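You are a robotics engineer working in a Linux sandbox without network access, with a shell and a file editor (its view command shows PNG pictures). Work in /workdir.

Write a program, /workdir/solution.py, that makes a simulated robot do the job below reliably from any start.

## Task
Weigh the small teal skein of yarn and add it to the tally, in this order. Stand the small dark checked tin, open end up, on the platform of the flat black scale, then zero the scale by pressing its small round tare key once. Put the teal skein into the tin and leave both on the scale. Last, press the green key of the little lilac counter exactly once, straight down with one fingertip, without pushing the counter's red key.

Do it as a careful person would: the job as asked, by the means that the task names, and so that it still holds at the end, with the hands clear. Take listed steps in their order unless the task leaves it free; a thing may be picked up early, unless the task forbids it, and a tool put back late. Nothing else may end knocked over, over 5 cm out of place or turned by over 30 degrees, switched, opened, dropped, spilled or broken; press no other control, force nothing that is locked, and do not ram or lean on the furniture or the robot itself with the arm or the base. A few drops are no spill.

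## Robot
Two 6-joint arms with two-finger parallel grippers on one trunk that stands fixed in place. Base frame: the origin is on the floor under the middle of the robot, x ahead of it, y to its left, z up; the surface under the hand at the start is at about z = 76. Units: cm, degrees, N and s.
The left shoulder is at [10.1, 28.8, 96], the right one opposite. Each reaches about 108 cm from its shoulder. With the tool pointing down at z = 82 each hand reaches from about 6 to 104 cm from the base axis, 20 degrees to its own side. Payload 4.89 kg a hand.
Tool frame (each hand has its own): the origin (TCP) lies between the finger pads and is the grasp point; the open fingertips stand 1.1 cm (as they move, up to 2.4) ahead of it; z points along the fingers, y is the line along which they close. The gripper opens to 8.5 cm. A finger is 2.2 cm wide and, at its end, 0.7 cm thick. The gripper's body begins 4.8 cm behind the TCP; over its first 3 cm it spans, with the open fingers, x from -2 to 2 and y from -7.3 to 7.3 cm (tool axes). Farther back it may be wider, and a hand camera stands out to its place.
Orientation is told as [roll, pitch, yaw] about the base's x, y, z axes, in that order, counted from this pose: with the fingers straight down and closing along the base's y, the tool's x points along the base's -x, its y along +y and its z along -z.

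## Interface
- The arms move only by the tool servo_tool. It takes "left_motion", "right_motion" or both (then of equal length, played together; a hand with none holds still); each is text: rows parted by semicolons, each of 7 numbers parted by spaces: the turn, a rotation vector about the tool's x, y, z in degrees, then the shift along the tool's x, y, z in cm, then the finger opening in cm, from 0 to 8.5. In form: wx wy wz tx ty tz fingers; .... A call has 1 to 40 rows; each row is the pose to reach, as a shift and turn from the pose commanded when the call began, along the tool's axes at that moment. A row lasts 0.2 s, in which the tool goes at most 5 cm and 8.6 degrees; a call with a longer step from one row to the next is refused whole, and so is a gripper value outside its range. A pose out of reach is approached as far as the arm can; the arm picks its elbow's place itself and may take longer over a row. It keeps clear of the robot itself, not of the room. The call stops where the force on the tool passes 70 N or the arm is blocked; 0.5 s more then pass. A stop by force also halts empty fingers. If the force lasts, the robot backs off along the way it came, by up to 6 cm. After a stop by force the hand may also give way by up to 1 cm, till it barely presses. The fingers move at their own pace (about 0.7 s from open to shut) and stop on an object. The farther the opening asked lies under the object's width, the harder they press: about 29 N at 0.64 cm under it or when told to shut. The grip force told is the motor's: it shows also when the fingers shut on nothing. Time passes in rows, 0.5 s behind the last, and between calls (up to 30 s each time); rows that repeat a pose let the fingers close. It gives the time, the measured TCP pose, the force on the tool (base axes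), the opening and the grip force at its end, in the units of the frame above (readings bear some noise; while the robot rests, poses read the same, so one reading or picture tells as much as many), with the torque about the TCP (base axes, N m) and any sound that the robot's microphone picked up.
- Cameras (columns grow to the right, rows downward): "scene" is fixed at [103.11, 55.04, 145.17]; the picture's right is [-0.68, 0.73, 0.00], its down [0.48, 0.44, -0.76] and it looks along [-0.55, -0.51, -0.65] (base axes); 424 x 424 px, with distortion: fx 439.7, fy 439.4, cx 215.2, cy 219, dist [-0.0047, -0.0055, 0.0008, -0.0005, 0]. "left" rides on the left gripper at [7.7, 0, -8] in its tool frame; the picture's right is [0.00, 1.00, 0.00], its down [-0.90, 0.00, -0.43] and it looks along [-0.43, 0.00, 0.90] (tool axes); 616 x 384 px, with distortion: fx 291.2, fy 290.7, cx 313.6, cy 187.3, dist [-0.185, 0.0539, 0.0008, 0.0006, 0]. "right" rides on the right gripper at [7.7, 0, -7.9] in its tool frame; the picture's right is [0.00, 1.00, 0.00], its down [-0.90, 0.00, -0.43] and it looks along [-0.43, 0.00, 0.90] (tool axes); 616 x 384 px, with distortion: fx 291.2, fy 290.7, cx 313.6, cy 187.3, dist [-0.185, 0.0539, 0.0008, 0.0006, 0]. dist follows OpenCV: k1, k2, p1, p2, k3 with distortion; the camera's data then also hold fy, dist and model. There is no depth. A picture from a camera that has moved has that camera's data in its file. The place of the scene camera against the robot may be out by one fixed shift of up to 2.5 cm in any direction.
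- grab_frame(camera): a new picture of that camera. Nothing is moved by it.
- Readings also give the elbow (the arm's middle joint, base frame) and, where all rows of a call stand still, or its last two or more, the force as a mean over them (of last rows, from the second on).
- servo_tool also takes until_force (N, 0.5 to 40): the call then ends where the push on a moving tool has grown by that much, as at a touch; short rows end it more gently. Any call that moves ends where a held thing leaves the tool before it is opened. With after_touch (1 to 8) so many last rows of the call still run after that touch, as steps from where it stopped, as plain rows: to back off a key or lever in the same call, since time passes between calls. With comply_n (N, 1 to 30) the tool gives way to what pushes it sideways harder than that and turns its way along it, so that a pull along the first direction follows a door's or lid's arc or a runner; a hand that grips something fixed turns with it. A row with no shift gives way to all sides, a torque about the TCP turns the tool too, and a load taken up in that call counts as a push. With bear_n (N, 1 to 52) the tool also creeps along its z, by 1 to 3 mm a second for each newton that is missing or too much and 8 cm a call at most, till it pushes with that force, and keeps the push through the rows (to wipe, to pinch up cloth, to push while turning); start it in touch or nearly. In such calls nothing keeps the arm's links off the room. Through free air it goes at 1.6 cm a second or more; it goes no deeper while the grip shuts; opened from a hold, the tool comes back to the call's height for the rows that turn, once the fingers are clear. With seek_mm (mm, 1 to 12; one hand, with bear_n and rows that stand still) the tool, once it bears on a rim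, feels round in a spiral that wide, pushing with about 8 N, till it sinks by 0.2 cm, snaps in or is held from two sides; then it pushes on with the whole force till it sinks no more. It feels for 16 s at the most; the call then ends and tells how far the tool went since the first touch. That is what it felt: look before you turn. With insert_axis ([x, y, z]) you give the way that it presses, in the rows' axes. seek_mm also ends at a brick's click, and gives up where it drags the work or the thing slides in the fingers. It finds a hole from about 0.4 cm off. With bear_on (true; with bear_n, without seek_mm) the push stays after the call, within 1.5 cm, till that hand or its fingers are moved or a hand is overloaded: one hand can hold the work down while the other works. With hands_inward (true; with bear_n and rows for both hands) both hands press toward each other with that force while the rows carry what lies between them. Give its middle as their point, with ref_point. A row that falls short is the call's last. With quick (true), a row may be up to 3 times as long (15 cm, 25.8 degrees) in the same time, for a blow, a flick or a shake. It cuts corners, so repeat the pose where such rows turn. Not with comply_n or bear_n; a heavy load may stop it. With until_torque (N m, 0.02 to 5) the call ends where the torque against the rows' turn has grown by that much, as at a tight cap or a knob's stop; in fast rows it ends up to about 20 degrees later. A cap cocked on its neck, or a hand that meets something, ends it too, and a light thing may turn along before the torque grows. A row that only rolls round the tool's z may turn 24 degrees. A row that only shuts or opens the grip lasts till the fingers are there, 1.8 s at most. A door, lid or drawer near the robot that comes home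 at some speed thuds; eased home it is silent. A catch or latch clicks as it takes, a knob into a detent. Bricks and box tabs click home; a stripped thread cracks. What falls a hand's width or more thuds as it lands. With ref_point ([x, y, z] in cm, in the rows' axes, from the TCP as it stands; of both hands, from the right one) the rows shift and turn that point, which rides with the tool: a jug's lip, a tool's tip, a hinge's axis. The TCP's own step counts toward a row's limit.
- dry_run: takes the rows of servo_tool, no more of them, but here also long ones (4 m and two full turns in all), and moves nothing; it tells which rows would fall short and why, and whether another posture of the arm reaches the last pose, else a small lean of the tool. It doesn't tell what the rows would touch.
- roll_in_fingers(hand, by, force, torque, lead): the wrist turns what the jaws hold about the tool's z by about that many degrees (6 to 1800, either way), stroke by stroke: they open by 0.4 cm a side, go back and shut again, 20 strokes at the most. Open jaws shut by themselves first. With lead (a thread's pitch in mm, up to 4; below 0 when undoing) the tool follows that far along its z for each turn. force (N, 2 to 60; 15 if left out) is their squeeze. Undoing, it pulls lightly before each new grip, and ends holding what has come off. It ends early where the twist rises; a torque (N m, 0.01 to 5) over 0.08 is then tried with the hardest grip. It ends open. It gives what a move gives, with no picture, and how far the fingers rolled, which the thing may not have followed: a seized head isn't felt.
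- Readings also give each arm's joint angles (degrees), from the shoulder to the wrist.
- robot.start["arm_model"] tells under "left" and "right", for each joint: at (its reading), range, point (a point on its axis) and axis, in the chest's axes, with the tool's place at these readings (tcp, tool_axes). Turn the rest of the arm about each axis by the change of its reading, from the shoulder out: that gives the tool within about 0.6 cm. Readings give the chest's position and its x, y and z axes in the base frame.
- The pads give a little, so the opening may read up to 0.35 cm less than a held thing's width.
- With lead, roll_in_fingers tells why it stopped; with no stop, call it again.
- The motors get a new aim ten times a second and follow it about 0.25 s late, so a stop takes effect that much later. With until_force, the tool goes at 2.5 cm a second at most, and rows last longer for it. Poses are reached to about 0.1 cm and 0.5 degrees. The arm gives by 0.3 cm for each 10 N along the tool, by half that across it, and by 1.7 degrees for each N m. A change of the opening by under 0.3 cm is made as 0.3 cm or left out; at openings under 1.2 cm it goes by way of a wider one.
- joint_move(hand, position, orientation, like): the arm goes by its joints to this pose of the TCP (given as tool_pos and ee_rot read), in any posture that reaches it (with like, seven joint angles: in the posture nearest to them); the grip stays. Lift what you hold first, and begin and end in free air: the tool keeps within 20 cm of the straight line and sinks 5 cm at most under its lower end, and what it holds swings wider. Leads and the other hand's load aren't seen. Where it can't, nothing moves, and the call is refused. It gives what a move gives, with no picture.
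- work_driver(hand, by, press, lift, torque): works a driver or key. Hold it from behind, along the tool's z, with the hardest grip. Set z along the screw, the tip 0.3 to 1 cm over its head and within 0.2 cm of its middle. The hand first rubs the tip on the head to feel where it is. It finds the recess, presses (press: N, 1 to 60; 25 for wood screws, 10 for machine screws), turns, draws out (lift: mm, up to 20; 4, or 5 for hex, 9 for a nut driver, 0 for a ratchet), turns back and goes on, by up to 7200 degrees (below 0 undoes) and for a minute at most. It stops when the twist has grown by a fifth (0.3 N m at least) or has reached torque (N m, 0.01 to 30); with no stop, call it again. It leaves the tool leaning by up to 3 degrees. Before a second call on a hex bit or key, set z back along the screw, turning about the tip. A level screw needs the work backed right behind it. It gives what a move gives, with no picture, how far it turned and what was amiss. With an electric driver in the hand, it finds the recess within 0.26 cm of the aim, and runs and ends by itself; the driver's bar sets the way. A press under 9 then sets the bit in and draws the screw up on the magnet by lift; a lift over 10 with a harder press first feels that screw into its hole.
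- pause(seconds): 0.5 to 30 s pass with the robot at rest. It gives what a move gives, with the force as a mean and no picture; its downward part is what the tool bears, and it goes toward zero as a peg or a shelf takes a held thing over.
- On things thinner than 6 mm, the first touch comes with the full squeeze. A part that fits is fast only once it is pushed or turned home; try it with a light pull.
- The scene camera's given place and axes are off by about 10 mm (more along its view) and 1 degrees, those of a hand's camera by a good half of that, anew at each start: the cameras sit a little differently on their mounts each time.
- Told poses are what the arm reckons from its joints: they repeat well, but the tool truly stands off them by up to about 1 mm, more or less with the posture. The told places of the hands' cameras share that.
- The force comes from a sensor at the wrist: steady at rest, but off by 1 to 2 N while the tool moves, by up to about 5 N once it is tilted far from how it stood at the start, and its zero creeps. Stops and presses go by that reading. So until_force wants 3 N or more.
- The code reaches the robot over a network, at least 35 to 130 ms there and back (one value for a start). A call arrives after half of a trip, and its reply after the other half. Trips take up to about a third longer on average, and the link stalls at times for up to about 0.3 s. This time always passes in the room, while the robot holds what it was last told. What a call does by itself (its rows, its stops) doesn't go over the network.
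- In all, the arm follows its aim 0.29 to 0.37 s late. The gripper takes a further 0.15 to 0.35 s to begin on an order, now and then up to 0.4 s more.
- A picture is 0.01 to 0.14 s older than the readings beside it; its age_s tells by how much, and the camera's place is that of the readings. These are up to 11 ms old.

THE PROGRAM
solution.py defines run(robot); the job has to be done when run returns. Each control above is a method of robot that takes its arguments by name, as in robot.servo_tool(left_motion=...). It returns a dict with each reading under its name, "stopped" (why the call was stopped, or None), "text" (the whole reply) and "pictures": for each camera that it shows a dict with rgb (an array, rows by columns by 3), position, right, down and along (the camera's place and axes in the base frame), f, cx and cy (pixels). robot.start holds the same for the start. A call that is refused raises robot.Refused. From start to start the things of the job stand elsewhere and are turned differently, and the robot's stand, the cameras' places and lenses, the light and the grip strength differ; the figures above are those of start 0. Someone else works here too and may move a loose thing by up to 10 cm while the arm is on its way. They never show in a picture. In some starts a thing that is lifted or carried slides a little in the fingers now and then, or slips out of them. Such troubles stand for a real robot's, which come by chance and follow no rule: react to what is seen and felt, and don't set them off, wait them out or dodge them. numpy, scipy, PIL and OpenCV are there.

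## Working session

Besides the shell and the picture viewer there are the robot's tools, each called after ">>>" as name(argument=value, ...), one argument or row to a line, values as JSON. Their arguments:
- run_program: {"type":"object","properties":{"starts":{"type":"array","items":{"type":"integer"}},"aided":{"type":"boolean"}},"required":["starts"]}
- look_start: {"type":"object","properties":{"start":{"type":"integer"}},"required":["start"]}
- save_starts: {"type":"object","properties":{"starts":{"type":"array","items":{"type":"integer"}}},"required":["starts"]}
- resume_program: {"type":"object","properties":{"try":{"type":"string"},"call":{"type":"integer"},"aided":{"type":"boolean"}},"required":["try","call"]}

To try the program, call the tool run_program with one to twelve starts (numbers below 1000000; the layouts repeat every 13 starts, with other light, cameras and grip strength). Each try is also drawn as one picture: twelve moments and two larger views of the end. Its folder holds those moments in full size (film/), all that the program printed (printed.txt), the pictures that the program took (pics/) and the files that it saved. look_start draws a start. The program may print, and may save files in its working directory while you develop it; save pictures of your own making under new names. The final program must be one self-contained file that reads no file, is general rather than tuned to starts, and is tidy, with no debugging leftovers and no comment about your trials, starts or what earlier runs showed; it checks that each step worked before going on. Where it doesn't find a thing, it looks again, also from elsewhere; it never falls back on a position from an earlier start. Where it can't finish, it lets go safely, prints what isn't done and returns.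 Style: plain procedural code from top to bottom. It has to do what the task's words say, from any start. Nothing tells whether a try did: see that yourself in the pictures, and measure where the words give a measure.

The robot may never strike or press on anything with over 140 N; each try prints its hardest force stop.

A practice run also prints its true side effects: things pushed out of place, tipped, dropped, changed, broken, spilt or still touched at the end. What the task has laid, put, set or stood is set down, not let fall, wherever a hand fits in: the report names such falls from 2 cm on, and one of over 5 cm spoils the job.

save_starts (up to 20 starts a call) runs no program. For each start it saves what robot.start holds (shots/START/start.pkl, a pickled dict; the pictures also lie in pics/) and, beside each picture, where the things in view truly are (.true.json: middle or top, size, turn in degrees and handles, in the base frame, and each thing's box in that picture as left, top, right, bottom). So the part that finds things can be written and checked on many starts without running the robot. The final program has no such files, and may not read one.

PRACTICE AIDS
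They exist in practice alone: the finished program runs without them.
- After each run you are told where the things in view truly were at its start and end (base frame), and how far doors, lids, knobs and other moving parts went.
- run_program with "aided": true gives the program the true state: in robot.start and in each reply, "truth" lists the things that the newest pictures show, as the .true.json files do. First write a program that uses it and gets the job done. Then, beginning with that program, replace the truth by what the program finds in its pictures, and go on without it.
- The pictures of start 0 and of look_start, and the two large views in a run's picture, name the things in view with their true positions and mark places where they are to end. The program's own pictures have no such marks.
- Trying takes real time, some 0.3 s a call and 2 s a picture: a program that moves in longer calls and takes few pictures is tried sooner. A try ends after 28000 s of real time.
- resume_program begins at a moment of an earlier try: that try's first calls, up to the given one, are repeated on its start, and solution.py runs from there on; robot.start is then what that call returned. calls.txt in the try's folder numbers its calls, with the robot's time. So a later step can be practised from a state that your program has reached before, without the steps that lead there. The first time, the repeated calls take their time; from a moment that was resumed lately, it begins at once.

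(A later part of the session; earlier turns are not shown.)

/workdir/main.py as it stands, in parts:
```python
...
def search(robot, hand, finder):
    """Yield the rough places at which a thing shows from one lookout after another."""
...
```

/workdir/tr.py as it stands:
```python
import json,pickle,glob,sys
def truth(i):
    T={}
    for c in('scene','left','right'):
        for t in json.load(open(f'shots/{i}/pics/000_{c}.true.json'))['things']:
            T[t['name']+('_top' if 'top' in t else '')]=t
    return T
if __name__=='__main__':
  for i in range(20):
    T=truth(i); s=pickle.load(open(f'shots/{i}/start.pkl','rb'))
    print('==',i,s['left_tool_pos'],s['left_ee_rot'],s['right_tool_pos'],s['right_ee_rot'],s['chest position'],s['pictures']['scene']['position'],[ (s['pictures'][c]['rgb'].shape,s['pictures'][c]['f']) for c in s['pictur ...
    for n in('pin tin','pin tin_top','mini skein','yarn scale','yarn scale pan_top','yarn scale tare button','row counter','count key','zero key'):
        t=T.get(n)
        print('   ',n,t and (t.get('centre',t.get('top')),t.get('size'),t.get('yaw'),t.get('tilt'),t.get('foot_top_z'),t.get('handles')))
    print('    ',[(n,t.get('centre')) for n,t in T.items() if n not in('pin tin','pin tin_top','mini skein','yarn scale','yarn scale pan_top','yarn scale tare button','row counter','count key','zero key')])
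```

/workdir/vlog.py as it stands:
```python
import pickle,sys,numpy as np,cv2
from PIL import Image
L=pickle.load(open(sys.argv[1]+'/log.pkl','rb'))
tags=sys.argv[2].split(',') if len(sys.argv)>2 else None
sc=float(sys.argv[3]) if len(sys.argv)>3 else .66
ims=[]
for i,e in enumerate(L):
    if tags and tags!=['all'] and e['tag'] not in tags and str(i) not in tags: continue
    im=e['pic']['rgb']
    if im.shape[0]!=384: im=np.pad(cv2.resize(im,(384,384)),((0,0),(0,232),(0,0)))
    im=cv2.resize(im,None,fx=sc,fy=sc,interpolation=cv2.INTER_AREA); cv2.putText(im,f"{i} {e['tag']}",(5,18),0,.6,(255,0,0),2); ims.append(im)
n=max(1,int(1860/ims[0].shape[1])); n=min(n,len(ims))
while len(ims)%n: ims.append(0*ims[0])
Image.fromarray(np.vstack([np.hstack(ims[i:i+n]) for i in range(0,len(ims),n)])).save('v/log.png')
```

>>> run_program(
  starts=[7,1,2,3,5,6],
  aided=true,
)

```text
start 7: the program ran to its end; ended at 285 s after 232 calls; force stops 0; side effects: none; picture: runs/007_start7/film.png
truly, at the start (base frame, cm): pin tin middle [49.7, 19.0, 78.2], turned 153.0 degrees; yarn scale pan top [71.8, -4.7, 77.8], turned -90.0 degrees; yarn scale tare button middle [61.4, -10.2, 77.9], slid to -0.0 (shut 0.0, open 0.2); mini skein middle [74.4, 8.6, 77.6], turned 28.0 degrees; pin tin top [49.7, 19.0, 76.4], turned 153.0 degrees; count key middle [67.2, 29.1, 78.6], slid to -0.0 (shut 0.0, open 0.3); zero key middle [67.2, 25.3, 78.6], slid to -0.0 (shut 0.0, open 0.3); knitting mill crank middle [58.0, 40.8, 93.7], turned to 0.0 degrees (shut 0.0, open 360.0); needle ring middle [58.0, 57.0, 100.0], turned to 0.0 degrees (shut 0.0, open 360.0); yarn ball middle [52.0, 35.0, 79.9], turned -145.0 degrees; yarn scale middle [70.0, -4.7, 76.9],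 turned -90.0 degrees; row counter middle [68.3, 27.3, 77.1], turned -90.0 degrees; winder core middle [50.5, -30.5, 79.2], turned to 0.0 degrees (shut 0.0, open 360.0); crochet hook middle [70.3, 15.3, 76.5], turned -80.0 degrees; ball winder crank middle [44.4, -41.0, 83.2], turned to 0.0 degrees (shut 0.0, open 360.0); back shaft knob middle [86.8, 58.0, 90.6], slid to -0.0 (shut 0.0, open 3.5)
truly, at the end (base frame, cm): pin tin middle [71.8, -4.7, 80.0], turned 153.0 degrees; yarn scale pan top [71.8, -4.7, 77.8], turned -90.0 degrees; yarn scale tare button middle [61.4, -10.2, 77.9], slid to -0.0 (shut 0.0, open 0.2); mini skein middle [71.7, -4.7, 81.6], turned 59.0 degrees; pin tin top [71.8, -4.7, 78.2], turned 153.0 degrees; count key middle [67.2, 29.1, 78.6], slid to -0.0 (shut 0.0, open 0.3); zero key middle [67.2, 25.3, 78.6], slid to -0.0 (shut 0.0, open 0.3); knitting mill crank middle [58.0, 40.8, 93.7], turned to 0.0 degrees (shut 0.0, open 360.0); row counter middle [68.3, 27.3, 77.1], turned -90.0 degrees; yarn ball middle [52.0, 35.0, 79.9], turned -145.0 degrees; needle ring middle [58.0, 57.0, 100.0], turned to 0.0 degrees (shut 0.0, open 360.0); crochet hook middle [70.3, 15.3, 76.5], turned -80.0 degrees; ball winder crank middle [44.4, -41.0, 83.2], turned to 0.0 degrees (shut 0.0, open 360.0); back shaft knob middle [86.8, 58.0, 90.6], slid to -0.0 (shut 0.0, open 3.5); front shaft knob middle [90.2, 56.6, 90.6], slid to -0.0 (shut 0.0, open 3.5); winder core middle [50.5, -30.5, 79.2], turned to 0.0 degrees (shut 0.0, open 360.0)
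truly, parts that move: yarn scale tare button slides from 0 (shut) to 2 (open) mm: -0 at the start, -0 to 2 on the way, -0 at the end; count key slides from 0 (shut) to 3 (open) mm: -0 at the start, -0 to 3 on the way, -0 at the end; zero key slides from 0 (shut) to 3 (open) mm: -0 at the start, -0 to -0 on the way, -0 at the end; knitting mill crank turns from 0 (shut) to 360 (open) degrees: 0 at the start, 0 to 0 on the way, 0 at the end; needle ring turns from 0 (shut) to 360 (open) degrees: 0 at the start, 0 to 0 on the way, 0 at the end; winder core turns from 0 (shut) to 360 (open) degrees: 0 at the start, 0 to 0 on the way, 0 at the end; ball winder crank turns from 0 (shut) to 360 (open) degrees: 0 at the start, 0 to 0 on the way, 0 at the end; back shaft knob slides from 0 (shut) to 35 (open) mm: -0 at the start, -0 to -0 on the way, -0 at the end
Done: the skein is weighed in the tin and counted.

start 1: the program ran to its end; ended at 271 s after 233 calls; force stops 0; side effects: none; picture: runs/007_start1/film.png
truly, at the start (base frame, cm): pin tin middle [50.8, 16.8, 78.2], turned -122.0 degrees; yarn scale pan top [66.8, -10.1, 77.8], turned -90.0 degrees; yarn scale tare button middle [56.4, -15.6, 77.9], slid to -0.0 (shut 0.0, open 0.2); mini skein middle [41.4, 2.2, 77.6], turned -176.0 degrees; pin tin top [50.8, 16.8, 76.4], turned -122.0 degrees; count key middle [62.2, 23.7, 78.6], slid to -0.0 (shut 0.0, open 0.3); zero key middle [62.2, 19.9, 78.6], slid to -0.0 (shut 0.0, open 0.3); knitting mill crank middle [53.0, 40.8, 93.7], turned to 0.0 degrees (shut 0.0, open 360.0); back shaft knob middle [81.8, 52.6, 90.6], slid to -0.0 (shut 0.0, open 3.5); front shaft knob middle [85.2, 51.2, 90.6], slid to -0.0 (shut 0.0,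 open 3.5); row counter middle [63.3, 21.9, 77.1], turned -90.0 degrees; yarn ball middle [47.0, 35.0, 79.9], turned -145.0 degrees; loom beater middle [92.0, 51.9, 92.4], turned to 0.0 degrees (shut 0.0, open 32.0); table loom middle [92.5, 51.9, 91.0], turned 90.0 degrees; crochet hook middle [65.3, 9.9, 76.5], turned -80.0 degrees; yarn scale middle [65.0, -10.1, 76.9], turned -90.0 degrees
truly, at the end (base frame, cm): pin tin middle [66.7, -10.1, 80.0], turned -119.0 degrees; yarn scale pan top [66.8, -10.1, 77.8], turned -90.0 degrees; yarn scale tare button middle [56.4, -15.6, 77.9], slid to -0.0 (shut 0.0, open 0.2); mini skein middle [66.7, -10.3, 81.6], turned 80.0 degrees; pin tin top [66.7, -10.1, 78.2], turned -119.0 degrees; count key middle [62.2, 23.6, 78.6], slid to -0.0 (shut 0.0, open 0.3); zero key middle [62.2, 19.8, 78.6], slid to -0.0 (shut 0.0, open 0.3); knitting mill crank middle [53.0, 40.8, 93.7], turned to 0.0 degrees (shut 0.0, open 360.0); row counter middle [63.2, 21.8, 77.1], turned -90.0 degrees; yarn ball middle [47.0, 35.0, 79.9], turned -145.0 degrees; crochet hook middle [65.3, 9.9, 76.5], turned -80.0 degrees; ball winder crank middle [39.4, -41.0, 83.2], turned to 0.0 degrees (shut 0.0, open 360.0); needle ring middle [53.0, 57.0, 100.0], turned to 0.0 degrees (shut 0.0, open 360.0); back shaft knob middle [81.8, 52.6, 90.6], slid to -0.0 (shut 0.0, open 3.5); front shaft knob middle [85.2, 51.2, 90.6], slid to -0.0 (shut 0.0, open 3.5); winder core middle [45.5, -30.5, 79.2], turned to 0.0 degrees (shut 0.0, open 360.0)
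truly, parts that move: yarn scale tare button slides from 0 (shut) to 2 (open) mm: -0 at the start, -0 to 2 on the way, -0 at the end; count key slides from 0 (shut) to 3 (open) mm: -0 at the start, -0 to 3 on the way, -0 at the end; zero key slides from 0 (shut) to 3 (open) mm: -0 at the start, -0 to -0 on the way, -0 at the end; knitting mill crank turns from 0 (shut) to 360 (open) degrees: 0 at the start, 0 to 0 on the way, 0 at the end; back shaft knob slides from 0 (shut) to 35 (open) mm: -0 at the start, -0 to -0 on the way, -0 at the end; front shaft knob slides from 0 (shut) to 35 (open) mm: -0 at the start, -0 to -0 on the way, -0 at the end; loom beater turns from 0 (shut) to 32 (open) degrees: 0 at the start, 0 to 0 on the way, 0 at the end; winder core turns from 0 (shut) to 360 (open) degrees: 0 at the start, 0 to 0 on the way, 0 at the end
Done: the skein is weighed in the tin and counted.

start 2: the program ran to its end; ended at 268 s after 220 calls; force stops 0; side effects: none; picture: runs/007_start2/film.png
truly, at the start (base frame, cm): pin tin middle [54.3, 27.0, 78.2], turned -87.0 degrees; yarn scale pan top [71.8, -1.1, 77.8], turned -90.0 degrees; yarn scale tare button middle [61.4, -6.6, 77.9], slid to -0.0 (shut 0.0, open 0.2); mini skein middle [46.1, 1.3, 77.6], turned 55.0 degrees; pin tin top [54.3, 27.0, 76.4], turned -87.0 degrees; count key middle [67.2, 32.7, 78.6], slid to -0.0 (shut 0.0, open 0.3); zero key middle [67.2, 28.9, 78.6], slid to -0.0 (shut 0.0, open 0.3); knitting mill crank middle [58.0, 45.8, 93.7], turned to 0.0 degrees (shut 0.0, open 360.0); needle ring middle [58.0, 62.0, 100.0], turned to 0.0 degrees (shut 0.0, open 360.0); yarn scale middle [70.0, -1.1, 76.9], turned -90.0 degrees; winder core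 middle [50.5, -25.5, 79.2], turned to 0.0 degrees (shut 0.0, open 360.0); yarn ball middle [52.0, 40.0, 79.9], turned -145.0 degrees; back shaft knob middle [86.8, 61.6, 90.6], slid to -0.0 (shut 0.0, open 3.5); carder crank middle [95.0, -17.9, 87.0], turned to 0.0 degrees (shut 0.0, open 360.0); front shaft knob middle [90.2, 60.2, 90.6], slid to -0.0 (shut 0.0, open 3.5); row counter middle [68.3, 30.9, 77.1], turned -90.0 degrees
truly, at the end (base frame, cm): pin tin middle [71.8, -1.0, 80.0], turned -87.0 degrees; yarn scale pan top [71.8, -1.1, 77.8], turned -90.0 degrees; yarn scale tare button middle [61.4, -6.6, 77.9], slid to -0.0 (shut 0.0, open 0.2); mini skein middle [71.7, -1.3, 81.6], turned -39.0 degrees; pin tin top [71.8, -1.0, 78.2], turned -87.0 degrees; count key middle [67.2, 32.7, 78.6], slid to -0.0 (shut 0.0, open 0.3); zero key middle [67.2, 28.9, 78.6], slid to -0.0 (shut 0.0, open 0.3); knitting mill crank middle [58.0, 45.8, 93.7], turned to 0.0 degrees (shut 0.0, open 360.0); row counter middle [68.3, 30.9, 77.1], turned -90.0 degrees; yarn ball middle [52.0, 40.0, 79.9], turned -145.0 degrees; needle ring middle [58.0, 62.0, 100.0], turned to 0.0 degrees (shut 0.0, open 360.0); crochet hook middle [70.3, 18.9, 76.5], turned -80.0 degrees; ball winder crank middle [44.4, -36.0, 83.2], turned to 0.0 degrees (shut 0.0, open 360.0); back shaft knob middle [86.8, 61.6, 90.6], slid to -0.0 (shut 0.0, open 3.5); front shaft knob middle [90.2, 60.2, 90.6], slid to -0.0 (shut 0.0, open 3.5); winder core middle [50.5, -25.5, 79.2], turned to 0.0 degrees (shut 0.0, open 360.0)
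truly, parts that move: yarn scale tare button slides from 0 (shut) to 2 (open) mm: -0 at the start, -0 to 2 on the way, -0 at the end; count key slides from 0 (shut) to 3 (open) mm: -0 at the start, -0 to 3 on the way, -0 at the end; zero key slides from 0 (shut) to 3 (open) mm: -0 at the start, -0 to -0 on the way, -0 at the end; knitting mill crank turns from 0 (shut) to 360 (open) degrees: 0 at the start, 0 to 0 on the way, 0 at the end; needle ring turns from 0 (shut) to 360 (open) degrees: 0 at the start, 0 to 0 on the way, 0 at the end; winder core turns from 0 (shut) to 360 (open) degrees: 0 at the start, 0 to 0 on the way, 0 at the end; back shaft knob slides from 0 (shut) to 35 (open) mm: -0 at the start, -0 to -0 on the way, -0 at the end; carder crank turns from 0 (shut) to 360 (open) degrees: 0 at the start, 0 to 0 on the way, 0 at the end
Done: the skein is weighed in the tin and counted.

start 3: the program ran to its end; ended at 284 s after 243 calls; force stops 0; side effects: none; picture: runs/007_start3/film.png
truly, at the start (base frame, cm): pin tin middle [44.3, 17.7, 78.2], turned -73.0 degrees; yarn scale pan top [66.8, -5.9, 77.8], turned -90.0 degrees; yarn scale tare button middle [56.4, -11.4, 77.9], slid to -0.0 (shut 0.0, open 0.2); mini skein middle [42.9, 4.6, 77.6], turned 8.0 degrees; pin tin top [44.3, 17.7, 76.4], turned -73.0 degrees; count key middle [62.2, 27.9, 78.6], slid to -0.0 (shut 0.0, open 0.3); zero key middle [62.2, 24.1, 78.6], slid to -0.0 (shut 0.0, open 0.3); knitting mill crank middle [53.0, 40.8, 93.7], turned to 0.0 degrees (shut 0.0, open 360.0); needle ring middle [53.0, 57.0, 100.0], turned to 0.0 degrees (shut 0.0, open 360.0); yarn scale middle [65.0, -5.9, 76.9], turned -90.0 degrees; winder core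 middle [45.5, -30.5, 79.2], turned to 0.0 degrees (shut 0.0, open 360.0); carder crank middle [90.0, -22.9, 87.0], turned to 0.0 degrees (shut 0.0, open 360.0); yarn ball middle [47.0, 35.0, 79.9], turned -145.0 degrees; row counter middle [63.3, 26.1, 77.1], turned -90.0 degrees; ball winder crank middle [39.4, -41.0, 83.2], turned to 0.0 degrees (shut 0.0, open 360.0); back shaft knob middle [81.8, 56.8, 90.6], slid to -0.0 (shut 0.0, open 3.5)
truly, at the end (base frame, cm): pin tin middle [66.8, -5.8, 80.0], turned -78.0 degrees; yarn scale pan top [66.8, -5.9, 77.8], turned -90.0 degrees; yarn scale tare button middle [56.4, -11.4, 77.9], slid to -0.0 (shut 0.0, open 0.2); mini skein middle [66.7, -5.7, 81.6], turned 118.0 degrees; pin tin top [66.8, -5.8, 78.2], turned -78.0 degrees; count key middle [62.2, 27.9, 78.6], slid to -0.0 (shut 0.0, open 0.3); zero key middle [62.2, 24.1, 78.6], slid to -0.0 (shut 0.0, open 0.3); knitting mill crank middle [53.0, 40.8, 93.7], turned to 0.0 degrees (shut 0.0, open 360.0); row counter middle [63.3, 26.1, 77.1], turned -90.0 degrees; yarn ball middle [47.0, 35.0, 79.9], turned -145.0 degrees; crochet hook middle [65.3, 14.1, 76.5], turned -80.0 degrees; ball winder crank middle [39.4, -41.0, 83.2], turned to 0.0 degrees (shut 0.0, open 360.0); back shaft knob middle [81.8, 56.8, 90.6], slid to -0.0 (shut 0.0, open 3.5); front shaft knob middle [85.2, 55.4, 90.6], slid to -0.0 (shut 0.0, open 3.5); winder core middle [45.5, -30.5, 79.2], turned to 0.0 degrees (shut 0.0, open 360.0); loom beater middle [92.0, 56.1, 92.4], turned to 0.0 degrees (shut 0.0, open 32.0)
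truly, parts that move: yarn scale tare button slides from 0 (shut) to 2 (open) mm: -0 at the start, -0 to 2 on the way, -0 at the end; count key slides from 0 (shut) to 3 (open) mm: -0 at the start, -0 to 3 on the way, -0 at the end; zero key slides from 0 (shut) to 3 (open) mm: -0 at the start, -0 to -0 on the way, -0 at the end; knitting mill crank turns from 0 (shut) to 360 (open) degrees: 0 at the start, 0 to 0 on the way, 0 at the end; needle ring turns from 0 (shut) to 360 (open) degrees: 0 at the start, 0 to 0 on the way, 0 at the end; winder core turns from 0 (shut) to 360 (open) degrees: 0 at the start, 0 to 0 on the way, 0 at the end; carder crank turns from 0 (shut) to 360 (open) degrees: 0 at the start, 0 to 0 on the way, 0 at the end; ball winder crank turns from 0 (shut) to 360 (open) degrees: 0 at the start, 0 to 0 on the way, 0 at the end
Done: the skein is weighed in the tin and counted.

start 5: the program ran to its end; ended at 263 s after 229 calls; force stops 0; side effects: none; picture: runs/007_start5/film.png
truly, at the start (base frame, cm): pin tin middle [48.5, 14.8, 78.2], turned -54.0 degrees; yarn scale pan top [71.8, -11.7, 77.8], turned -90.0 degrees; yarn scale tare button middle [61.4, -17.2, 77.9], slid to -0.0 (shut 0.0, open 0.2); mini skein middle [65.8, 1.1, 77.6], turned -167.0 degrees; pin tin top [48.5, 14.8, 76.4], turned -54.0 degrees; count key middle [67.2, 22.1, 78.6], slid to -0.0 (shut 0.0, open 0.3); zero key middle [67.2, 18.3, 78.6], slid to -0.0 (shut 0.0, open 0.3); knitting mill crank middle [58.0, 40.8, 93.7], turned to 0.0 degrees (shut 0.0, open 360.0); needle ring middle [58.0, 57.0, 100.0], turned to 0.0 degrees (shut 0.0, open 360.0); yarn ball middle [52.0, 35.0, 79.9], turned -145.0 degrees; row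 counter middle [68.3, 20.3, 77.1], turned -90.0 degrees; winder core middle [50.5, -30.5, 79.2], turned to 0.0 degrees (shut 0.0, open 360.0); ball winder crank middle [44.4, -41.0, 83.2], turned to 0.0 degrees (shut 0.0, open 360.0); crochet hook middle [70.3, 8.3, 76.5], turned -80.0 degrees; yarn scale middle [70.0, -11.7, 76.9], turned -90.0 degrees; back shaft knob middle [86.8, 51.0, 90.6], slid to -0.0 (shut 0.0, open 3.5)
truly, at the end (base frame, cm): pin tin middle [71.7, -11.7, 80.0], turned -52.0 degrees; yarn scale tare button middle [61.4, -17.2, 77.9], slid to -0.0 (shut 0.0, open 0.2); mini skein middle [71.7, -11.9, 81.6], turned 75.0 degrees; count key middle [67.2, 22.1, 78.6], slid to -0.0 (shut 0.0, open 0.3); zero key middle [67.2, 18.3, 78.6], slid to -0.0 (shut 0.0, open 0.3); knitting mill crank middle [58.0, 40.8, 93.7], turned to 0.0 degrees (shut 0.0, open 360.0); row counter middle [68.3, 20.3, 77.1], turned -90.0 degrees; yarn ball middle [52.0, 35.0, 79.9], turned -145.0 degrees; crochet hook middle [70.3, 8.3, 76.5], turned -80.0 degrees; ball winder crank middle [44.4, -41.0, 83.2], turned to 0.0 degrees (shut 0.0, open 360.0); needle ring middle [58.0, 57.0, 100.0], turned to 0.0 degrees (shut 0.0, open 360.0); back shaft knob middle [86.8, 51.0, 90.6], slid to -0.0 (shut 0.0, open 3.5); front shaft knob middle [90.2, 49.6, 90.6], slid to -0.0 (shut 0.0, open 3.5); winder core middle [50.5, -30.5, 79.2], turned to 0.0 degrees (shut 0.0, open 360.0); loom beater middle [97.0, 50.3, 92.4], turned to 0.0 degrees (shut 0.0, open 32.0); table loom middle [97.5, 50.3, 91.0], turned 90.0 degrees
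truly, parts that move: yarn scale tare button slides from 0 (shut) to 2 (open) mm: -0 at the start, -0 to 2 on the way, -0 at the end; count key slides from 0 (shut) to 3 (open) mm: -0 at the start, -0 to 2.6 on the way, -0 at the end; zero key slides from 0 (shut) to 3 (open) mm: -0 at the start, -0 to -0 on the way, -0 at the end; knitting mill crank turns from 0 (shut) to 360 (open) degrees: 0 at the start, 0 to 0 on the way, 0 at the end; needle ring turns from 0 (shut) to 360 (open) degrees: 0 at the start, 0 to 0 on the way, 0 at the end; winder core turns from 0 (shut) to 360 (open) degrees: 0 at the start, 0 to 0 on the way, 0 at the end; ball winder crank turns from 0 (shut) to 360 (open) degrees: 0 at the start, 0 to 0 on the way, 0 at the end; back shaft knob slides from 0 (shut) to 35 (open) mm: -0 at the start, -0 to -0 on the way, -0 at the end
Done: the skein is weighed in the tin and counted.

start 6: the program ran to its end; ended at 315 s after 247 calls; force stops 0; side effects: none; picture: runs/007_start6/film.png
truly, at the start (base frame, cm): pin tin middle [51.7, 13.7, 78.2], turned -33.0 degrees; yarn scale pan top [71.8, -6.0, 77.8], turned -90.0 degrees; yarn scale tare button middle [61.4, -11.5, 77.9], slid to -0.0 (shut 0.0, open 0.2); mini skein middle [50.0, -6.5, 77.6], turned 161.0 degrees; pin tin top [51.7, 13.7, 76.4], turned -33.0 degrees; count key middle [67.2, 27.8, 78.6], slid to -0.0 (shut 0.0, open 0.3); zero key middle [67.2, 24.0, 78.6], slid to -0.0 (shut 0.0, open 0.3); knitting mill crank middle [58.0, 40.8, 93.7], turned to 0.0 degrees (shut 0.0, open 360.0); winder core middle [50.5, -30.5, 79.2], turned to 0.0 degrees (shut 0.0, open 360.0); yarn ball middle [52.0, 35.0, 79.9], turned -145.0 degrees; needle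 ring middle [58.0, 57.0, 100.0], turned to 0.0 degrees (shut 0.0, open 360.0); carder crank middle [95.0, -22.9, 87.0], turned to 0.0 degrees (shut 0.0, open 360.0); ball winder crank middle [44.4, -41.0, 83.2], turned to 0.0 degrees (shut 0.0, open 360.0); row counter middle [68.3, 26.0, 77.1], turned -90.0 degrees; yarn scale middle [70.0, -6.0, 76.9], turned -90.0 degrees; crochet hook middle [70.3, 14.0, 76.5], turned -80.0 degrees
truly, at the end (base frame, cm): pin tin middle [71.8, -6.0, 80.0], turned -33.0 degrees; yarn scale pan top [71.8, -6.0, 77.8], turned -90.0 degrees; yarn scale tare button middle [61.4, -11.5, 77.9], slid to -0.0 (shut 0.0, open 0.2); mini skein middle [71.8, -6.2, 81.6], turned -91.0 degrees; pin tin top [71.8, -6.0, 78.2], turned -33.0 degrees; count key middle [67.2, 27.8, 78.6], slid to -0.0 (shut 0.0, open 0.3); zero key middle [67.2, 24.0, 78.6], slid to -0.0 (shut 0.0, open 0.3); knitting mill crank middle [58.0, 40.8, 93.7], turned to 0.0 degrees (shut 0.0, open 360.0); row counter middle [68.2, 26.0, 77.1], turned -90.0 degrees; yarn ball middle [52.0, 35.0, 79.9], turned -145.0 degrees; crochet hook middle [70.3, 14.0, 76.5], turned -80.0 degrees; ball winder crank middle [44.4, -41.0, 83.2], turned to 0.0 degrees (shut 0.0, open 360.0); back shaft knob middle [86.8, 56.7, 90.6], slid to -0.0 (shut 0.0, open 3.5); front shaft knob middle [90.2, 55.3, 90.6], slid to -0.0 (shut 0.0, open 3.5); winder core middle [50.5, -30.5, 79.2], turned to 0.0 degrees (shut 0.0, open 360.0); loom beater middle [97.0, 56.0, 92.4], turned to 0.0 degrees (shut 0.0, open 32.0)
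truly, parts that move: yarn scale tare button slides from 0 (shut) to 2 (open) mm: -0 at the start, -0 to 2 on the way, -0 at the end; count key slides from 0 (shut) to 3 (open) mm: -0 at the start, -0 to 3 on the way, -0 at the end; zero key slides from 0 (shut) to 3 (open) mm: -0 at the start, -0 to -0 on the way, -0 at the end; knitting mill crank turns from 0 (shut) to 360 (open) degrees: 0 at the start, 0 to 0 on the way, 0 at the end; winder core turns from 0 (shut) to 360 (open) degrees: 0 at the start, 0 to 0 on the way, 0 at the end; needle ring turns from 0 (shut) to 360 (open) degrees: 0 at the start, 0 to 0 on the way, 0 at the end; carder crank turns from 0 (shut) to 360 (open) degrees: 0 at the start, 0 to 0 on the way, 0 at the end; ball winder crank turns from 0 (shut) to 360 (open) degrees: 0 at the start, 0 to 0 on the way, 0 at the end
Done: the skein is weighed in the tin and counted.
```

```bash
cd /workdir && cat > ev.py <<'E'
import sys,re,glob
for d in sys.argv[1:]:
    print('==',d)
    for l in open(d+'/trace.txt'):
        l=l.rstrip()
        m=re.search(r" F \[([^\]]*)\]",l)
        big=m and max(abs(float(x)) for x in m.group(1).split(','))>3
        if big or 'HEARD' in l or 'STOP' in l or re.match(r'(find_\w+|fit_mount) #\d+ None',l) or re.match(r'pick_\w+ #\d+ (False|None)',l) or l.startswith('NOTE'):
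            l=re.sub(r'STOP .*?(HEARD|$)',r'STOP \1',l)
            print(l[:190])
E
python ev.py runs/007_*
```

```text
== runs/007_start1
pick_tin #17 False
  mv set_tin_down right [66.69, -10.12, 82.65] [-0.2, -0.1, 30.0] F [0.3, -0.4, 0.1] w 7.41 20.1 t 97.4 STOP 
  mv push_key right [56.39, -15.55, 80.23] [0.1, 0.1, 0.1] F [-1.5, -1.5, 6.3] w 0.0 25.1 t 127.0  HEARD click
  mv lower_skein_into_tin right [66.72, -10.96, 83.87] [0.5, -57.0, 89.4] F [-0.4, 1.5, 0.9] w 2.39 13.1 t 177.8 STOP 
  mv push_key left [62.18, 19.09, 79.64] [0.0, 0.1, 0.1] F [1.2, -0.7, 3.9] w 8.56 0.1 t 261.6  HEARD click
  mv push_key left [62.15, 19.15, 79.59] [0.5, 0.0, 0.1] F [-1.9, 0.5, 6.7] w 8.56 0.5 t 262.5
== runs/007_start2
  mv set_tin_down right [71.78, -1.08, 80.4] [0.1, 0.4, 30.0] F [0.2, 0.4, 1.5] w 7.48 21.3 t 89.1 STOP 
  mv push_key right [61.44, -6.57, 80.22] [0.2, -0.1, 0.7] F [-0.8, -0.9, 6.2] w 0.0 25.0 t 119.9  HEARD click
  mv set_fingers right [47.26, 2.93, 79.0] [-0.5, 25.0, 55.5] F [-0.8, 0.4, 3.2] w 2.41 13.4 t 159.7
  mv lower_skein_into_tin right [71.72, -1.86, 89.57] [0.4, -57.1, 89.6] F [4.0, 2.1, 0.2] w 2.35 14.6 t 165.9
  mv lower_skein_into_tin right [71.76, -1.86, 89.57] [0.4, -57.1, 89.6] F [4.2, 1.7, -0.1] w 2.35 14.2 t 166.9
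  mv lower_skein_into_tin right [71.74, -1.93, 83.97] [0.4, -57.2, 89.7] F [4.8, 2.4, 0.4] w 2.35 14.1 t 172.7 STOP 
  mv set_fingers right [71.74, -1.93, 83.97] [0.4, -57.2, 89.6] F [4.7, 1.9, -0.2] w 4.59 0.0 t 174.0
  mv put_skein_in_tin right [71.71, -1.94, 89.95] [0.4, -57.1, 89.6] F [4.4, 2.4, -0.6] w 4.59 0.1 t 176.0
  mv push_key left [67.15, 28.0, 79.68] [0.2, 0.1, 0.0] F [-0.1, -1.0, 3.1] w 8.53 0.2 t 258.7  HEARD click
  mv push_key left [67.15, 28.03, 79.64] [0.4, 0.0, 0.0] F [-1.2, -0.6, 5.4] w 8.57 0.3 t 259.6
== runs/007_start3
  mv set_tin_down right [44.35, 17.68, 82.94] [0.4, -0.2, 30.2] F [0.1, -0.1, -0.3] w 6.79 0.0 t 77.5 STOP 
  mv set_tin_down right [66.81, -5.79, 80.87] [0.0, 0.0, 29.8] F [0.0, 0.1, 0.8] w 7.25 17.9 t 111.0 STOP 
  mv push_key right [56.43, -11.35, 80.24] [-0.1, 0.1, -0.5] F [-0.9, -0.4, 5.0] w 0.0 20.8 t 140.7  HEARD click
  mv set_fingers right [44.76, 4.99, 79.08] [-0.4, 24.8, 8.4] F [0.2, 0.2, 3.8] w 2.36 15.0 t 177.9
  mv lower_skein_into_tin right [66.75, -6.53, 83.96] [0.1, -57.1, 89.6] F [-1.0, -0.2, 1.2] w 2.36 15.6 t 190.8 STOP 
  mv push_key left [62.21, 23.27, 79.74] [0.4, -0.1, -0.1] F [-0.7, 0.2, 4.2] w 8.56 0.5 t 274.6  HEARD click
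  mv push_key left [62.22, 23.33, 79.63] [0.7, -0.1, -0.1] F [-1.7, 1.1, 6.4] w 8.56 0.8 t 275.5
== runs/007_start5
find_tin #17 None TRUE [53.5, 8.2, 78.2] yaw -52.0 tilt 0
pick_tin #17 False
  mv set_tin_down right [71.68, -11.75, 80.46] [0.0, -0.1, 15.4] F [0.0, -0.1, 1.5] w 7.4 20.5 t 94.6 STOP 
  mv push_key right [61.29, -17.21, 80.24] [0.0, -0.3, 0.7] F [-0.4, -0.4, 5.4] w 0.0 25.9 t 122.3  HEARD click
  mv lower_skein_into_tin right [71.68, -12.5, 89.66] [0.5, -57.0, 89.6] F [0.1, -5.5, 0.7] w 2.4 13.1 t 167.7
  mv lower_skein_into_tin right [71.59, -12.55, 89.55] [0.5, -56.9, 89.5] F [-0.2, -5.5, 0.6] w 2.4 13.2 t 168.5
  mv lower_skein_into_tin right [71.66, -12.52, 83.98] [0.4, -56.9, 89.6] F [0.4, -5.8, 1.8] w 2.4 13.2 t 174.1 STOP 
  mv set_fingers right [71.66, -12.53, 83.97] [0.4, -56.9, 89.6] F [0.2, -5.7, 1.1] w 4.65 0.0 t 175.6
  mv put_skein_in_tin right [71.61, -12.53, 90.04] [0.4, -56.9, 89.6] F [0.5, -5.6, 0.8] w 4.65 0.0 t 177.4
  mv push_key left [67.19, 17.39, 79.72] [0.1, -0.1, 0.3] F [-1.3, 0.3, 4.8] w 8.53 0.2 t 255.2  HEARD click
== runs/007_start6
  mv set_tin_down right [71.8, -5.95, 80.44] [0.0, -0.3, 30.2] F [-0.8, 0.1, 1.3] w 7.53 23.6 t 88.6 STOP 
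  mv push_key right [61.36, -11.46, 80.17] [-0.2, 0.0, 0.5] F [-0.7, -0.2, 3.7] w 0.0 13.7 t 119.2  HEARD click
  mv push_key right [61.36, -11.46, 80.16] [-0.2, 0.0, 0.5] F [-1.8, -0.7, 7.5] w 0.0 13.7 t 120.2
  mv lower_skein_into_tin right [48.02, -5.78, 87.78] [0.0, 25.2, 162.5] F [0.4, -0.1, -0.4] w 1.83 0.0 t 166.4 STOP 
  mv set_fingers right [47.94, -5.67, 79.11] [0.1, 24.8, 163.9] F [0.6, 0.8, 3.9] w 2.46 13.6 t 204.9
  mv lower_skein_into_tin right [71.69, -6.89, 84.09] [-0.5, -57.1, 90.7] F [1.7, 1.4, 0.3] w 2.46 13.8 t 217.6 STOP 
  mv push_key left [67.19, 23.21, 79.76] [0.4, 0.2, -0.1] F [0.2, -0.6, 3.5] w 8.5 0.1 t 305.4  HEARD click
  mv push_key left [67.2, 23.25, 79.64] [0.6, 0.2, -0.1] F [-0.4, -0.2, 5.7] w 8.54 0.2 t 306.4
== runs/007_start7
  mv set_tin_down right [71.83, -4.61, 80.47] [-0.2, -0.4, 30.2] F [-0.1, -0.4, 0.8] w 7.6 26.2 t 86.8 STOP 
  mv push_key right [61.44, -10.21, 80.18] [-0.3, -0.2, 0.5] F [-0.6, -0.5, 4.9] w 0.0 34.0 t 116.3  HEARD click
  mv lower_skein_into_tin left [71.68, -3.95, 84.09] [0.1, -57.0, -90.0] F [2.8, 2.0, 2.4] w 2.4 12.7 t 229.7 STOP 
  mv push_key left [67.23, 24.34, 79.64] [0.7, -0.1, 0.0] F [-0.8, 0.2, 4.1] w 8.56 1.4 t 275.3  HEARD click
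  mv push_key left [67.24, 24.39, 79.6] [0.6, -0.3, 0.1] F [-1.1, 1.4, 7.4] w 8.56 1.4 t 276.2
```

View /workdir/runs/007_start7/film.png

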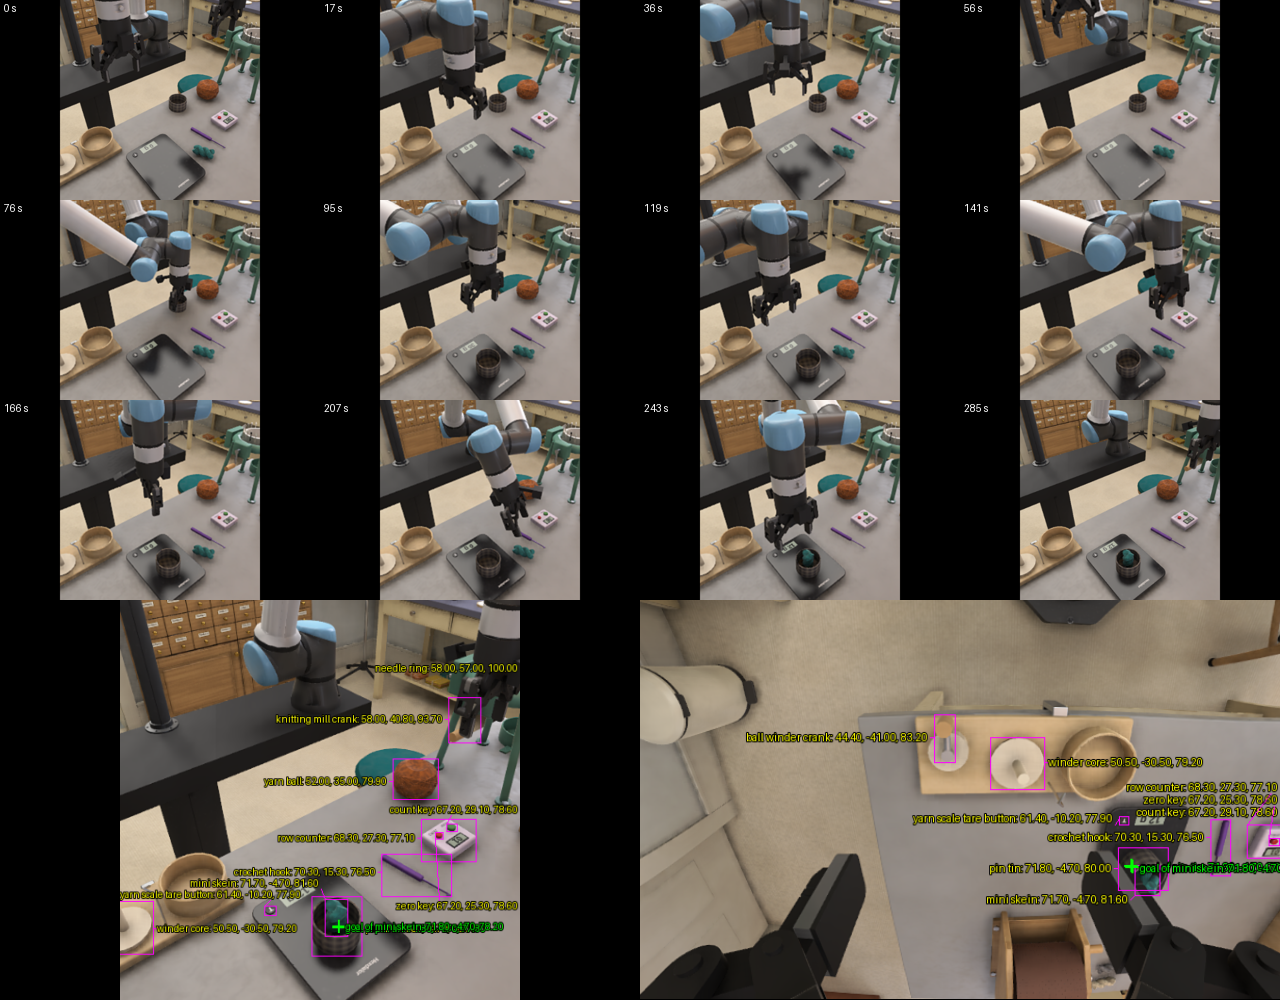

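```bash
cd /workdir && grep -n -B9 -A6 "set_tin_down.*STOP" runs/007_start1/trace.txt | cut -c1-280; echo; grep -n -B4 -A10 "set_tin_down.*STOP" runs/007_start3/trace.txt | grep -v look_from | cut -c1-280; echo;  grep -n -B4 -A22 "lower_skein.*87.78" runs/007_start6/trace.txt | grep -v look_from | cut -c1-280
```

```text
35-  mv pick_tin right [45.81, 15.16, 90.04] [0.2, 0.0, 30.1] F [-0.2, -0.6, -0.1] w 8.51 0.1 t 82.6  
36-  mv pick_tin right [45.76, 15.29, 84.12] [-0.4, 0.0, 30.0] F [0.5, -0.6, 0.0] w 8.51 0.0 t 83.7  
37-find_tin #20 {'score': 0.65, 'at': ([45.76, 15.27, 80.53]), 'support': 0.0} TRUE [45.8, 15.2, 78.2] yaw -121.0 tilt 0
38-  mv pick_tin right [45.75, 15.3, 82.65] [0.1, 0.2, 30.0] F [0.1, -0.8, -0.2] w 8.51 0.0 t 85.8  
39-  mv pick_tin right [45.74, 15.26, 78.62] [0.0, -0.4, 30.0] F [0.4, -0.9, 0.3] w 8.51 0.1 t 88.9  
40-  mv set_fingers right [45.73, 15.27, 78.63] [0.0, -0.4, 30.0] F [0.2, -0.9, 0.5] w 7.43 20.8 t 90.8  
41-pick_tin #20 True 
42-  mv set_tin_down right [45.73, 15.27, 82.81] [0.0, -0.4, 30.0] F [0.3, -0.5, -0.3] w 7.43 20.6 t 92.1  
43-  mv set_tin_down right [66.68, -10.13, 82.83] [-0.2, -0.1, 30.0] F [0.0, -0.4, -1.3] w 7.41 20.1 t 96.2  
44:  mv set_tin_down right [66.69, -10.12, 82.65] [-0.2, -0.1, 30.0] F [0.3, -0.4, 0.1] w 7.41 20.1 t 97.4 STOP stopped in row 3 (right hand): the force on the tool changed by as much as was asked; the commanded pose now l 
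45-  mv set_fingers right [66.69, -10.12, 82.65] [-0.2, -0.1, 30.0] F [0.2, -0.6, -0.1] w 8.51 0.1 t 98.7  
46-  mv stand_tin_on_scale right [66.7, -10.15, 90.03] [-0.2, -0.1, 30.0] F [0.7, -0.6, -0.6] w 8.51 0.0 t 100.0  
47-  mv look_from_two_sides right [56.38, -12.62, 93.97] [0.1, 0.0, -0.4] F [0.3, -0.8, -0.3] w 8.51 0.0 t 101.7  
48-  mv look_from_two_sides right [56.28, -3.54, 94.01] [-0.1, 0.0, 0.1] F [0.9, -0.9, -0.2] w 8.51 0.0 t 104.5  
49-find_scale #22 {'at': ([ 56.36, -10.12,  77.83]), 'tare': ([ 56.4 , -15.54,  78.13]), 'back': ([ 1.  ,  0.01, -0.  ]), 'platform': ([ 66.76, -10.04,  77.83])} TRUE [56.4, -15.6, 77.9] yaw None tilt None
50-  mv look_from_two_sides right [66.72, -3.67, 94.03] [0.0, 0.1, 0.2] F [0.4, -0.2, -0.2] w 8.51 0.0 t 107.3  

29-  mv pick_tin right [44.32, 17.78, 82.62] [-0.2, 0.0, 29.7] F [0.2, 0.2, 0.2] w 8.53 0.0 t 71.6  
30-  mv pick_tin right [44.36, 17.7, 78.72] [0.3, -0.1, 30.2] F [0.2, 0.0, 0.4] w 8.53 0.0 t 74.7  
31-  mv set_fingers right [44.36, 17.7, 78.75] [0.3, -0.1, 30.2] F [0.1, 0.2, 1.0] w 7.41 23.9 t 76.0  
32-pick_tin #17 True 
33:  mv set_tin_down right [44.35, 17.68, 82.94] [0.4, -0.2, 30.2] F [0.1, -0.1, -0.3] w 6.79 0.0 t 77.5 STOP stopped in row 3 (right hand): the held thing left the tool; the commanded pose is now the measured one 
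34-  mv set_fingers right [44.35, 17.68, 82.94] [0.4, -0.2, 30.2] F [-0.1, 0.5, -0.2] w 8.49 0.1 t 78.6  
35-  mv stand_tin_on_scale right [44.32, 17.65, 90.08] [0.4, -0.2, 30.2] F [0.2, 0.4, 0.0] w 8.49 0.0 t 79.9  
38-find_scale #19 {'at': ([56.36, -5.91, 77.88]), 'tare': ([ 56.36, -11.33,  78.18]), 'back': ([ 1., -0.,  0.]), 'platform': ([66.76, -5.92, 77.88])} TRUE [56.4, -11.4, 77.9] yaw None tilt None
41-find_tin #21 {'score': 0.64, 'at': ([44.11, 17.26, 80.58]), 'support': 0.0} TRUE [44.1, 17.2, 78.2] yaw -79.0 tilt 0
42-  mv pick_tin right [44.16, 17.24, 90.09] [0.4, -0.1, 30.3] F [-0.1, 0.3, 0.5] w 8.49 0.1 t 95.1  
43-  mv pick_tin right [44.06, 17.22, 84.11] [-0.2, 0.0, 29.7] F [0.0, -0.1, 0.4] w 8.49 0.1 t 96.2  
--
47-  mv set_fingers right [44.1, 17.27, 78.69] [0.3, -0.1, 29.8] F [0.0, 0.3, 0.1] w 7.25 18.4 t 102.9  
48-pick_tin #22 True 
49-  mv set_tin_down right [44.11, 17.21, 82.89] [0.3, -0.1, 29.8] F [-0.2, 0.3, -0.1] w 7.25 17.8 t 104.2  
50-  mv set_tin_down right [66.81, -5.82, 82.89] [-0.1, 0.0, 29.8] F [-0.3, 0.3, 0.1] w 7.25 17.9 t 108.3  
51:  mv set_tin_down right [66.81, -5.79, 80.87] [0.0, 0.0, 29.8] F [0.0, 0.1, 0.8] w 7.25 17.9 t 111.0 STOP stopped in row 10 (right hand): the force on the tool changed by as much as was asked; the commanded pose now  
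52-  mv set_fingers right [66.81, -5.79, 80.87] [0.0, 0.0, 29.8] F [0.1, 0.0, 0.0] w 8.53 0.1 t 112.7  
53-  mv stand_tin_on_scale right [66.8, -5.82, 90.1] [0.0, 0.0, 29.8] F [0.0, 0.2, 0.0] w 8.53 0.0 t 114.2  
56-find_scale #24 {'at': ([56.39, -5.9 , 77.88]), 'tare': ([ 56.38, -11.31,  78.18]), 'back': ([ 1., -0.,  0.]), 'platform': ([66.79, -5.91, 77.88])} TRUE [56.4, -11.4, 77.9] yaw None tilt None
59-find_tin #26 {'score': 0.53, 'at': ([66.75, -5.73, 82.38]), 'support': 1.8} TRUE [66.8, -5.8, 80.0] yaw -78.0 tilt 0

74-  mv set_fingers right [48.0, -5.91, 83.99] [-0.1, 24.6, 162.9] F [-0.1, 0.0, 0.5] w 5.23 0.1 t 158.7  
75-  mv pick_skein right [48.01, -5.8, 78.91] [0.2, 25.1, 163.0] F [0.1, 0.5, 0.8] w 5.23 0.1 t 162.5  
76-  mv set_fingers right [48.06, -5.75, 78.99] [-0.2, 25.3, 162.3] F [-0.5, 0.3, 0.8] w 2.42 13.6 t 164.8  
77-pick_skein #33 {'middle': ([1.29, 0.  , 1.96]), 'end': ([0.91, 0.  , 0.42]), 'release': (90.0, -57, 0)} 
78:  mv lower_skein_into_tin right [48.02, -5.78, 87.78] [0.0, 25.2, 162.5] F [0.4, -0.1, -0.4] w 1.83 0.0 t 166.4 STOP stopped in row 6 (right hand): the held thing left the tool; the commanded pose is now the measured one 
79-  mv set_fingers right [48.02, -5.78, 87.82] [0.0, 25.2, 162.5] F [0.2, 0.1, -0.5] w 4.64 0.1 t 168.0  
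80-  mv put_skein_in_tin right [48.02, -5.79, 93.79] [0.0, 25.2, 162.5] F [0.0, 0.1, -0.3] w 4.64 0.1 t 170.0  
84-find_tin #35 {'score': 0.56, 'at': ([71.74, -6.03, 82.29]), 'support': 1.8} TRUE [71.8, -6.0, 80.0] yaw -33.0 tilt 0
87-find_skein #37 {'size': 5262.0, 'at': ([49.84, -6.22, 77.72]), 'axis': ([-0.96,  0.28,  0.  ]), 'length': 7.3} TRUE [49.9, -6.3, 77.6] yaw 162.0 tilt 0
88-  mv pick_skein right [47.94, -5.71, 90.19] [-0.1, 24.3, 157.8] F [0.0, 0.2, 0.4] w 8.5 0.1 t 193.3  
89-  mv pick_skein right [47.87, -5.75, 90.0] [-0.3, 25.0, 163.6] F [0.0, 0.6, 0.5] w 8.5 0.1 t 194.3  
90-  mv pick_skein right [47.88, -5.63, 83.99] [0.2, 24.8, 163.8] F [0.2, 0.7, 0.6] w 8.5 0.1 t 195.4  
91-  mv set_fingers right [47.88, -5.63, 84.0] [0.1, 24.8, 163.8] F [0.1, 0.5, 0.6] w 5.23 0.1 t 198.7  
92-  mv pick_skein right [47.93, -5.6, 79.03] [0.1, 24.8, 163.8] F [0.5, 0.5, 1.0] w 5.23 0.1 t 202.5  
93-  mv set_fingers right [47.94, -5.67, 79.11] [0.1, 24.8, 163.9] F [0.6, 0.8, 3.9] w 2.46 13.6 t 204.9  
94-pick_skein #38 {'middle': ([1.26, 0.  , 2.04]), 'end': ([0.91, 0.  , 0.42]), 'release': (90.0, -57, 0)} 
95-  mv lower_skein_into_tin right [47.89, -5.69, 89.45] [0.1, 24.8, 163.9] F [0.6, 0.5, -0.2] w 2.46 14.1 t 206.8  
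96-  mv lower_skein_into_tin right [71.78, -6.84, 89.63] [-0.5, -57.1, 90.6] F [0.4, 1.4, -0.9] w 2.46 14.1 t 211.0  
97-  mv lower_skein_into_tin right [71.76, -6.81, 89.55] [-0.5, -57.1, 90.7] F [0.9, 1.4, -0.9] w 2.46 13.8 t 212.0  
98-  mv lower_skein_into_tin right [71.69, -6.89, 84.09] [-0.5, -57.1, 90.7] F [1.7, 1.4, 0.3] w 2.46 13.8 t 217.6 STOP stopped in row 25 (right hand): the force on the tool changed by as much as was asked; the commanded pose now  
99-  mv set_fingers right [71.69, -6.89, 84.08] [-0.5, -57.1, 90.7] F [1.3, 1.5, -0.4] w 4.64 0.0 t 219.0  
100-  mv put_skein_in_tin right [71.67, -6.9, 90.09] [-0.5, -57.1, 90.7] F [0.5, 0.5, -1.3] w 4.64 0.1 t 220.9  
```

```bash
cd /workdir && python - <<'E'
from tr import truth
for i in range(13):
    T=truth(i)
    c=T.get('knitting mill crank'); k=T.get('count key'); 
    print(i,c and (c['centre'],c['size'],c.get('handles')),k and k['centre'],T['pin tin']['centre'],T.get('yarn ball',{}).get('centre'))
print({n:(t.get('centre'),t.get('size')) for i in range(13) for n,t in truth(i).items() if 'top' not in t and i in (7,3)})
E
```

```text
Traceback (most recent call last):
  File "<stdin>", line 5, in <module>
KeyError: 'size'
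```

```bash
cd /workdir && python - <<'E'
from tr import truth
for i in range(13):
    T=truth(i)
    c=T.get('knitting mill crank'); k=T.get('count key'); 
    print(i,c and c['centre'],k and k['centre'],T['pin tin']['centre'],T.get('yarn ball',{}).get('centre'))
print(c)
E
python vlog.py runs/006_start4 count_once 1.0
```

```text
0 [63.0, 45.8, 93.7] [72.2, 29.9, 78.6] [53.9, 21.1, 78.2] [57.0, 40.0, 79.9]
1 [53.0, 40.8, 93.7] [62.2, 23.7, 78.6] [50.8, 16.8, 78.2] [47.0, 35.0, 79.9]
2 [58.0, 45.8, 93.7] [67.2, 32.7, 78.6] [54.3, 27.0, 78.2] [52.0, 40.0, 79.9]
3 [53.0, 40.8, 93.7] [62.2, 27.9, 78.6] [44.3, 17.7, 78.2] [47.0, 35.0, 79.9]
4 [63.0, 45.8, 93.7] [72.2, 33.9, 78.6] [61.5, 21.9, 78.2] [57.0, 40.0, 79.9]
5 [58.0, 40.8, 93.7] [67.2, 22.1, 78.6] [48.5, 14.8, 78.2] [52.0, 35.0, 79.9]
6 [58.0, 40.8, 93.7] [67.2, 27.8, 78.6] [51.7, 13.7, 78.2] [52.0, 35.0, 79.9]
7 [58.0, 40.8, 93.7] [67.2, 29.1, 78.6] [49.7, 19.0, 78.2] [52.0, 35.0, 79.9]
8 [58.0, 35.8, 93.7] [67.2, 17.1, 78.6] [47.1, 7.7, 78.2] [52.0, 30.0, 79.9]
9 [58.0, 35.8, 93.7] [67.2, 22.2, 78.6] [56.7, 8.5, 78.2] [52.0, 30.0, 79.9]
10 [63.0, 40.8, 93.7] [72.2, 23.1, 78.6] [50.7, 9.1, 78.2] [57.0, 35.0, 79.9]
11 [58.0, 45.8, 93.7] [67.2, 32.3, 78.6] [47.1, 22.2, 78.2] [52.0, 40.0, 79.9]
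12 [58.0, 35.8, 93.7] [67.2, 22.4, 78.6] [47.6, 14.4, 78.2] [52.0, 30.0, 79.9]
{'name': 'knitting mill crank', 'centre': [58.0, 35.8, 93.7], 'handles': [[58.0, 34.2, 92.0]], 'moves': 'turns', 'axis': [0.0, 1.0, 0.0], 'pivot': [58.0, 39.0, 98.0], 'now': 0.0, 'shut_open': [0.0, 360.0]}
```

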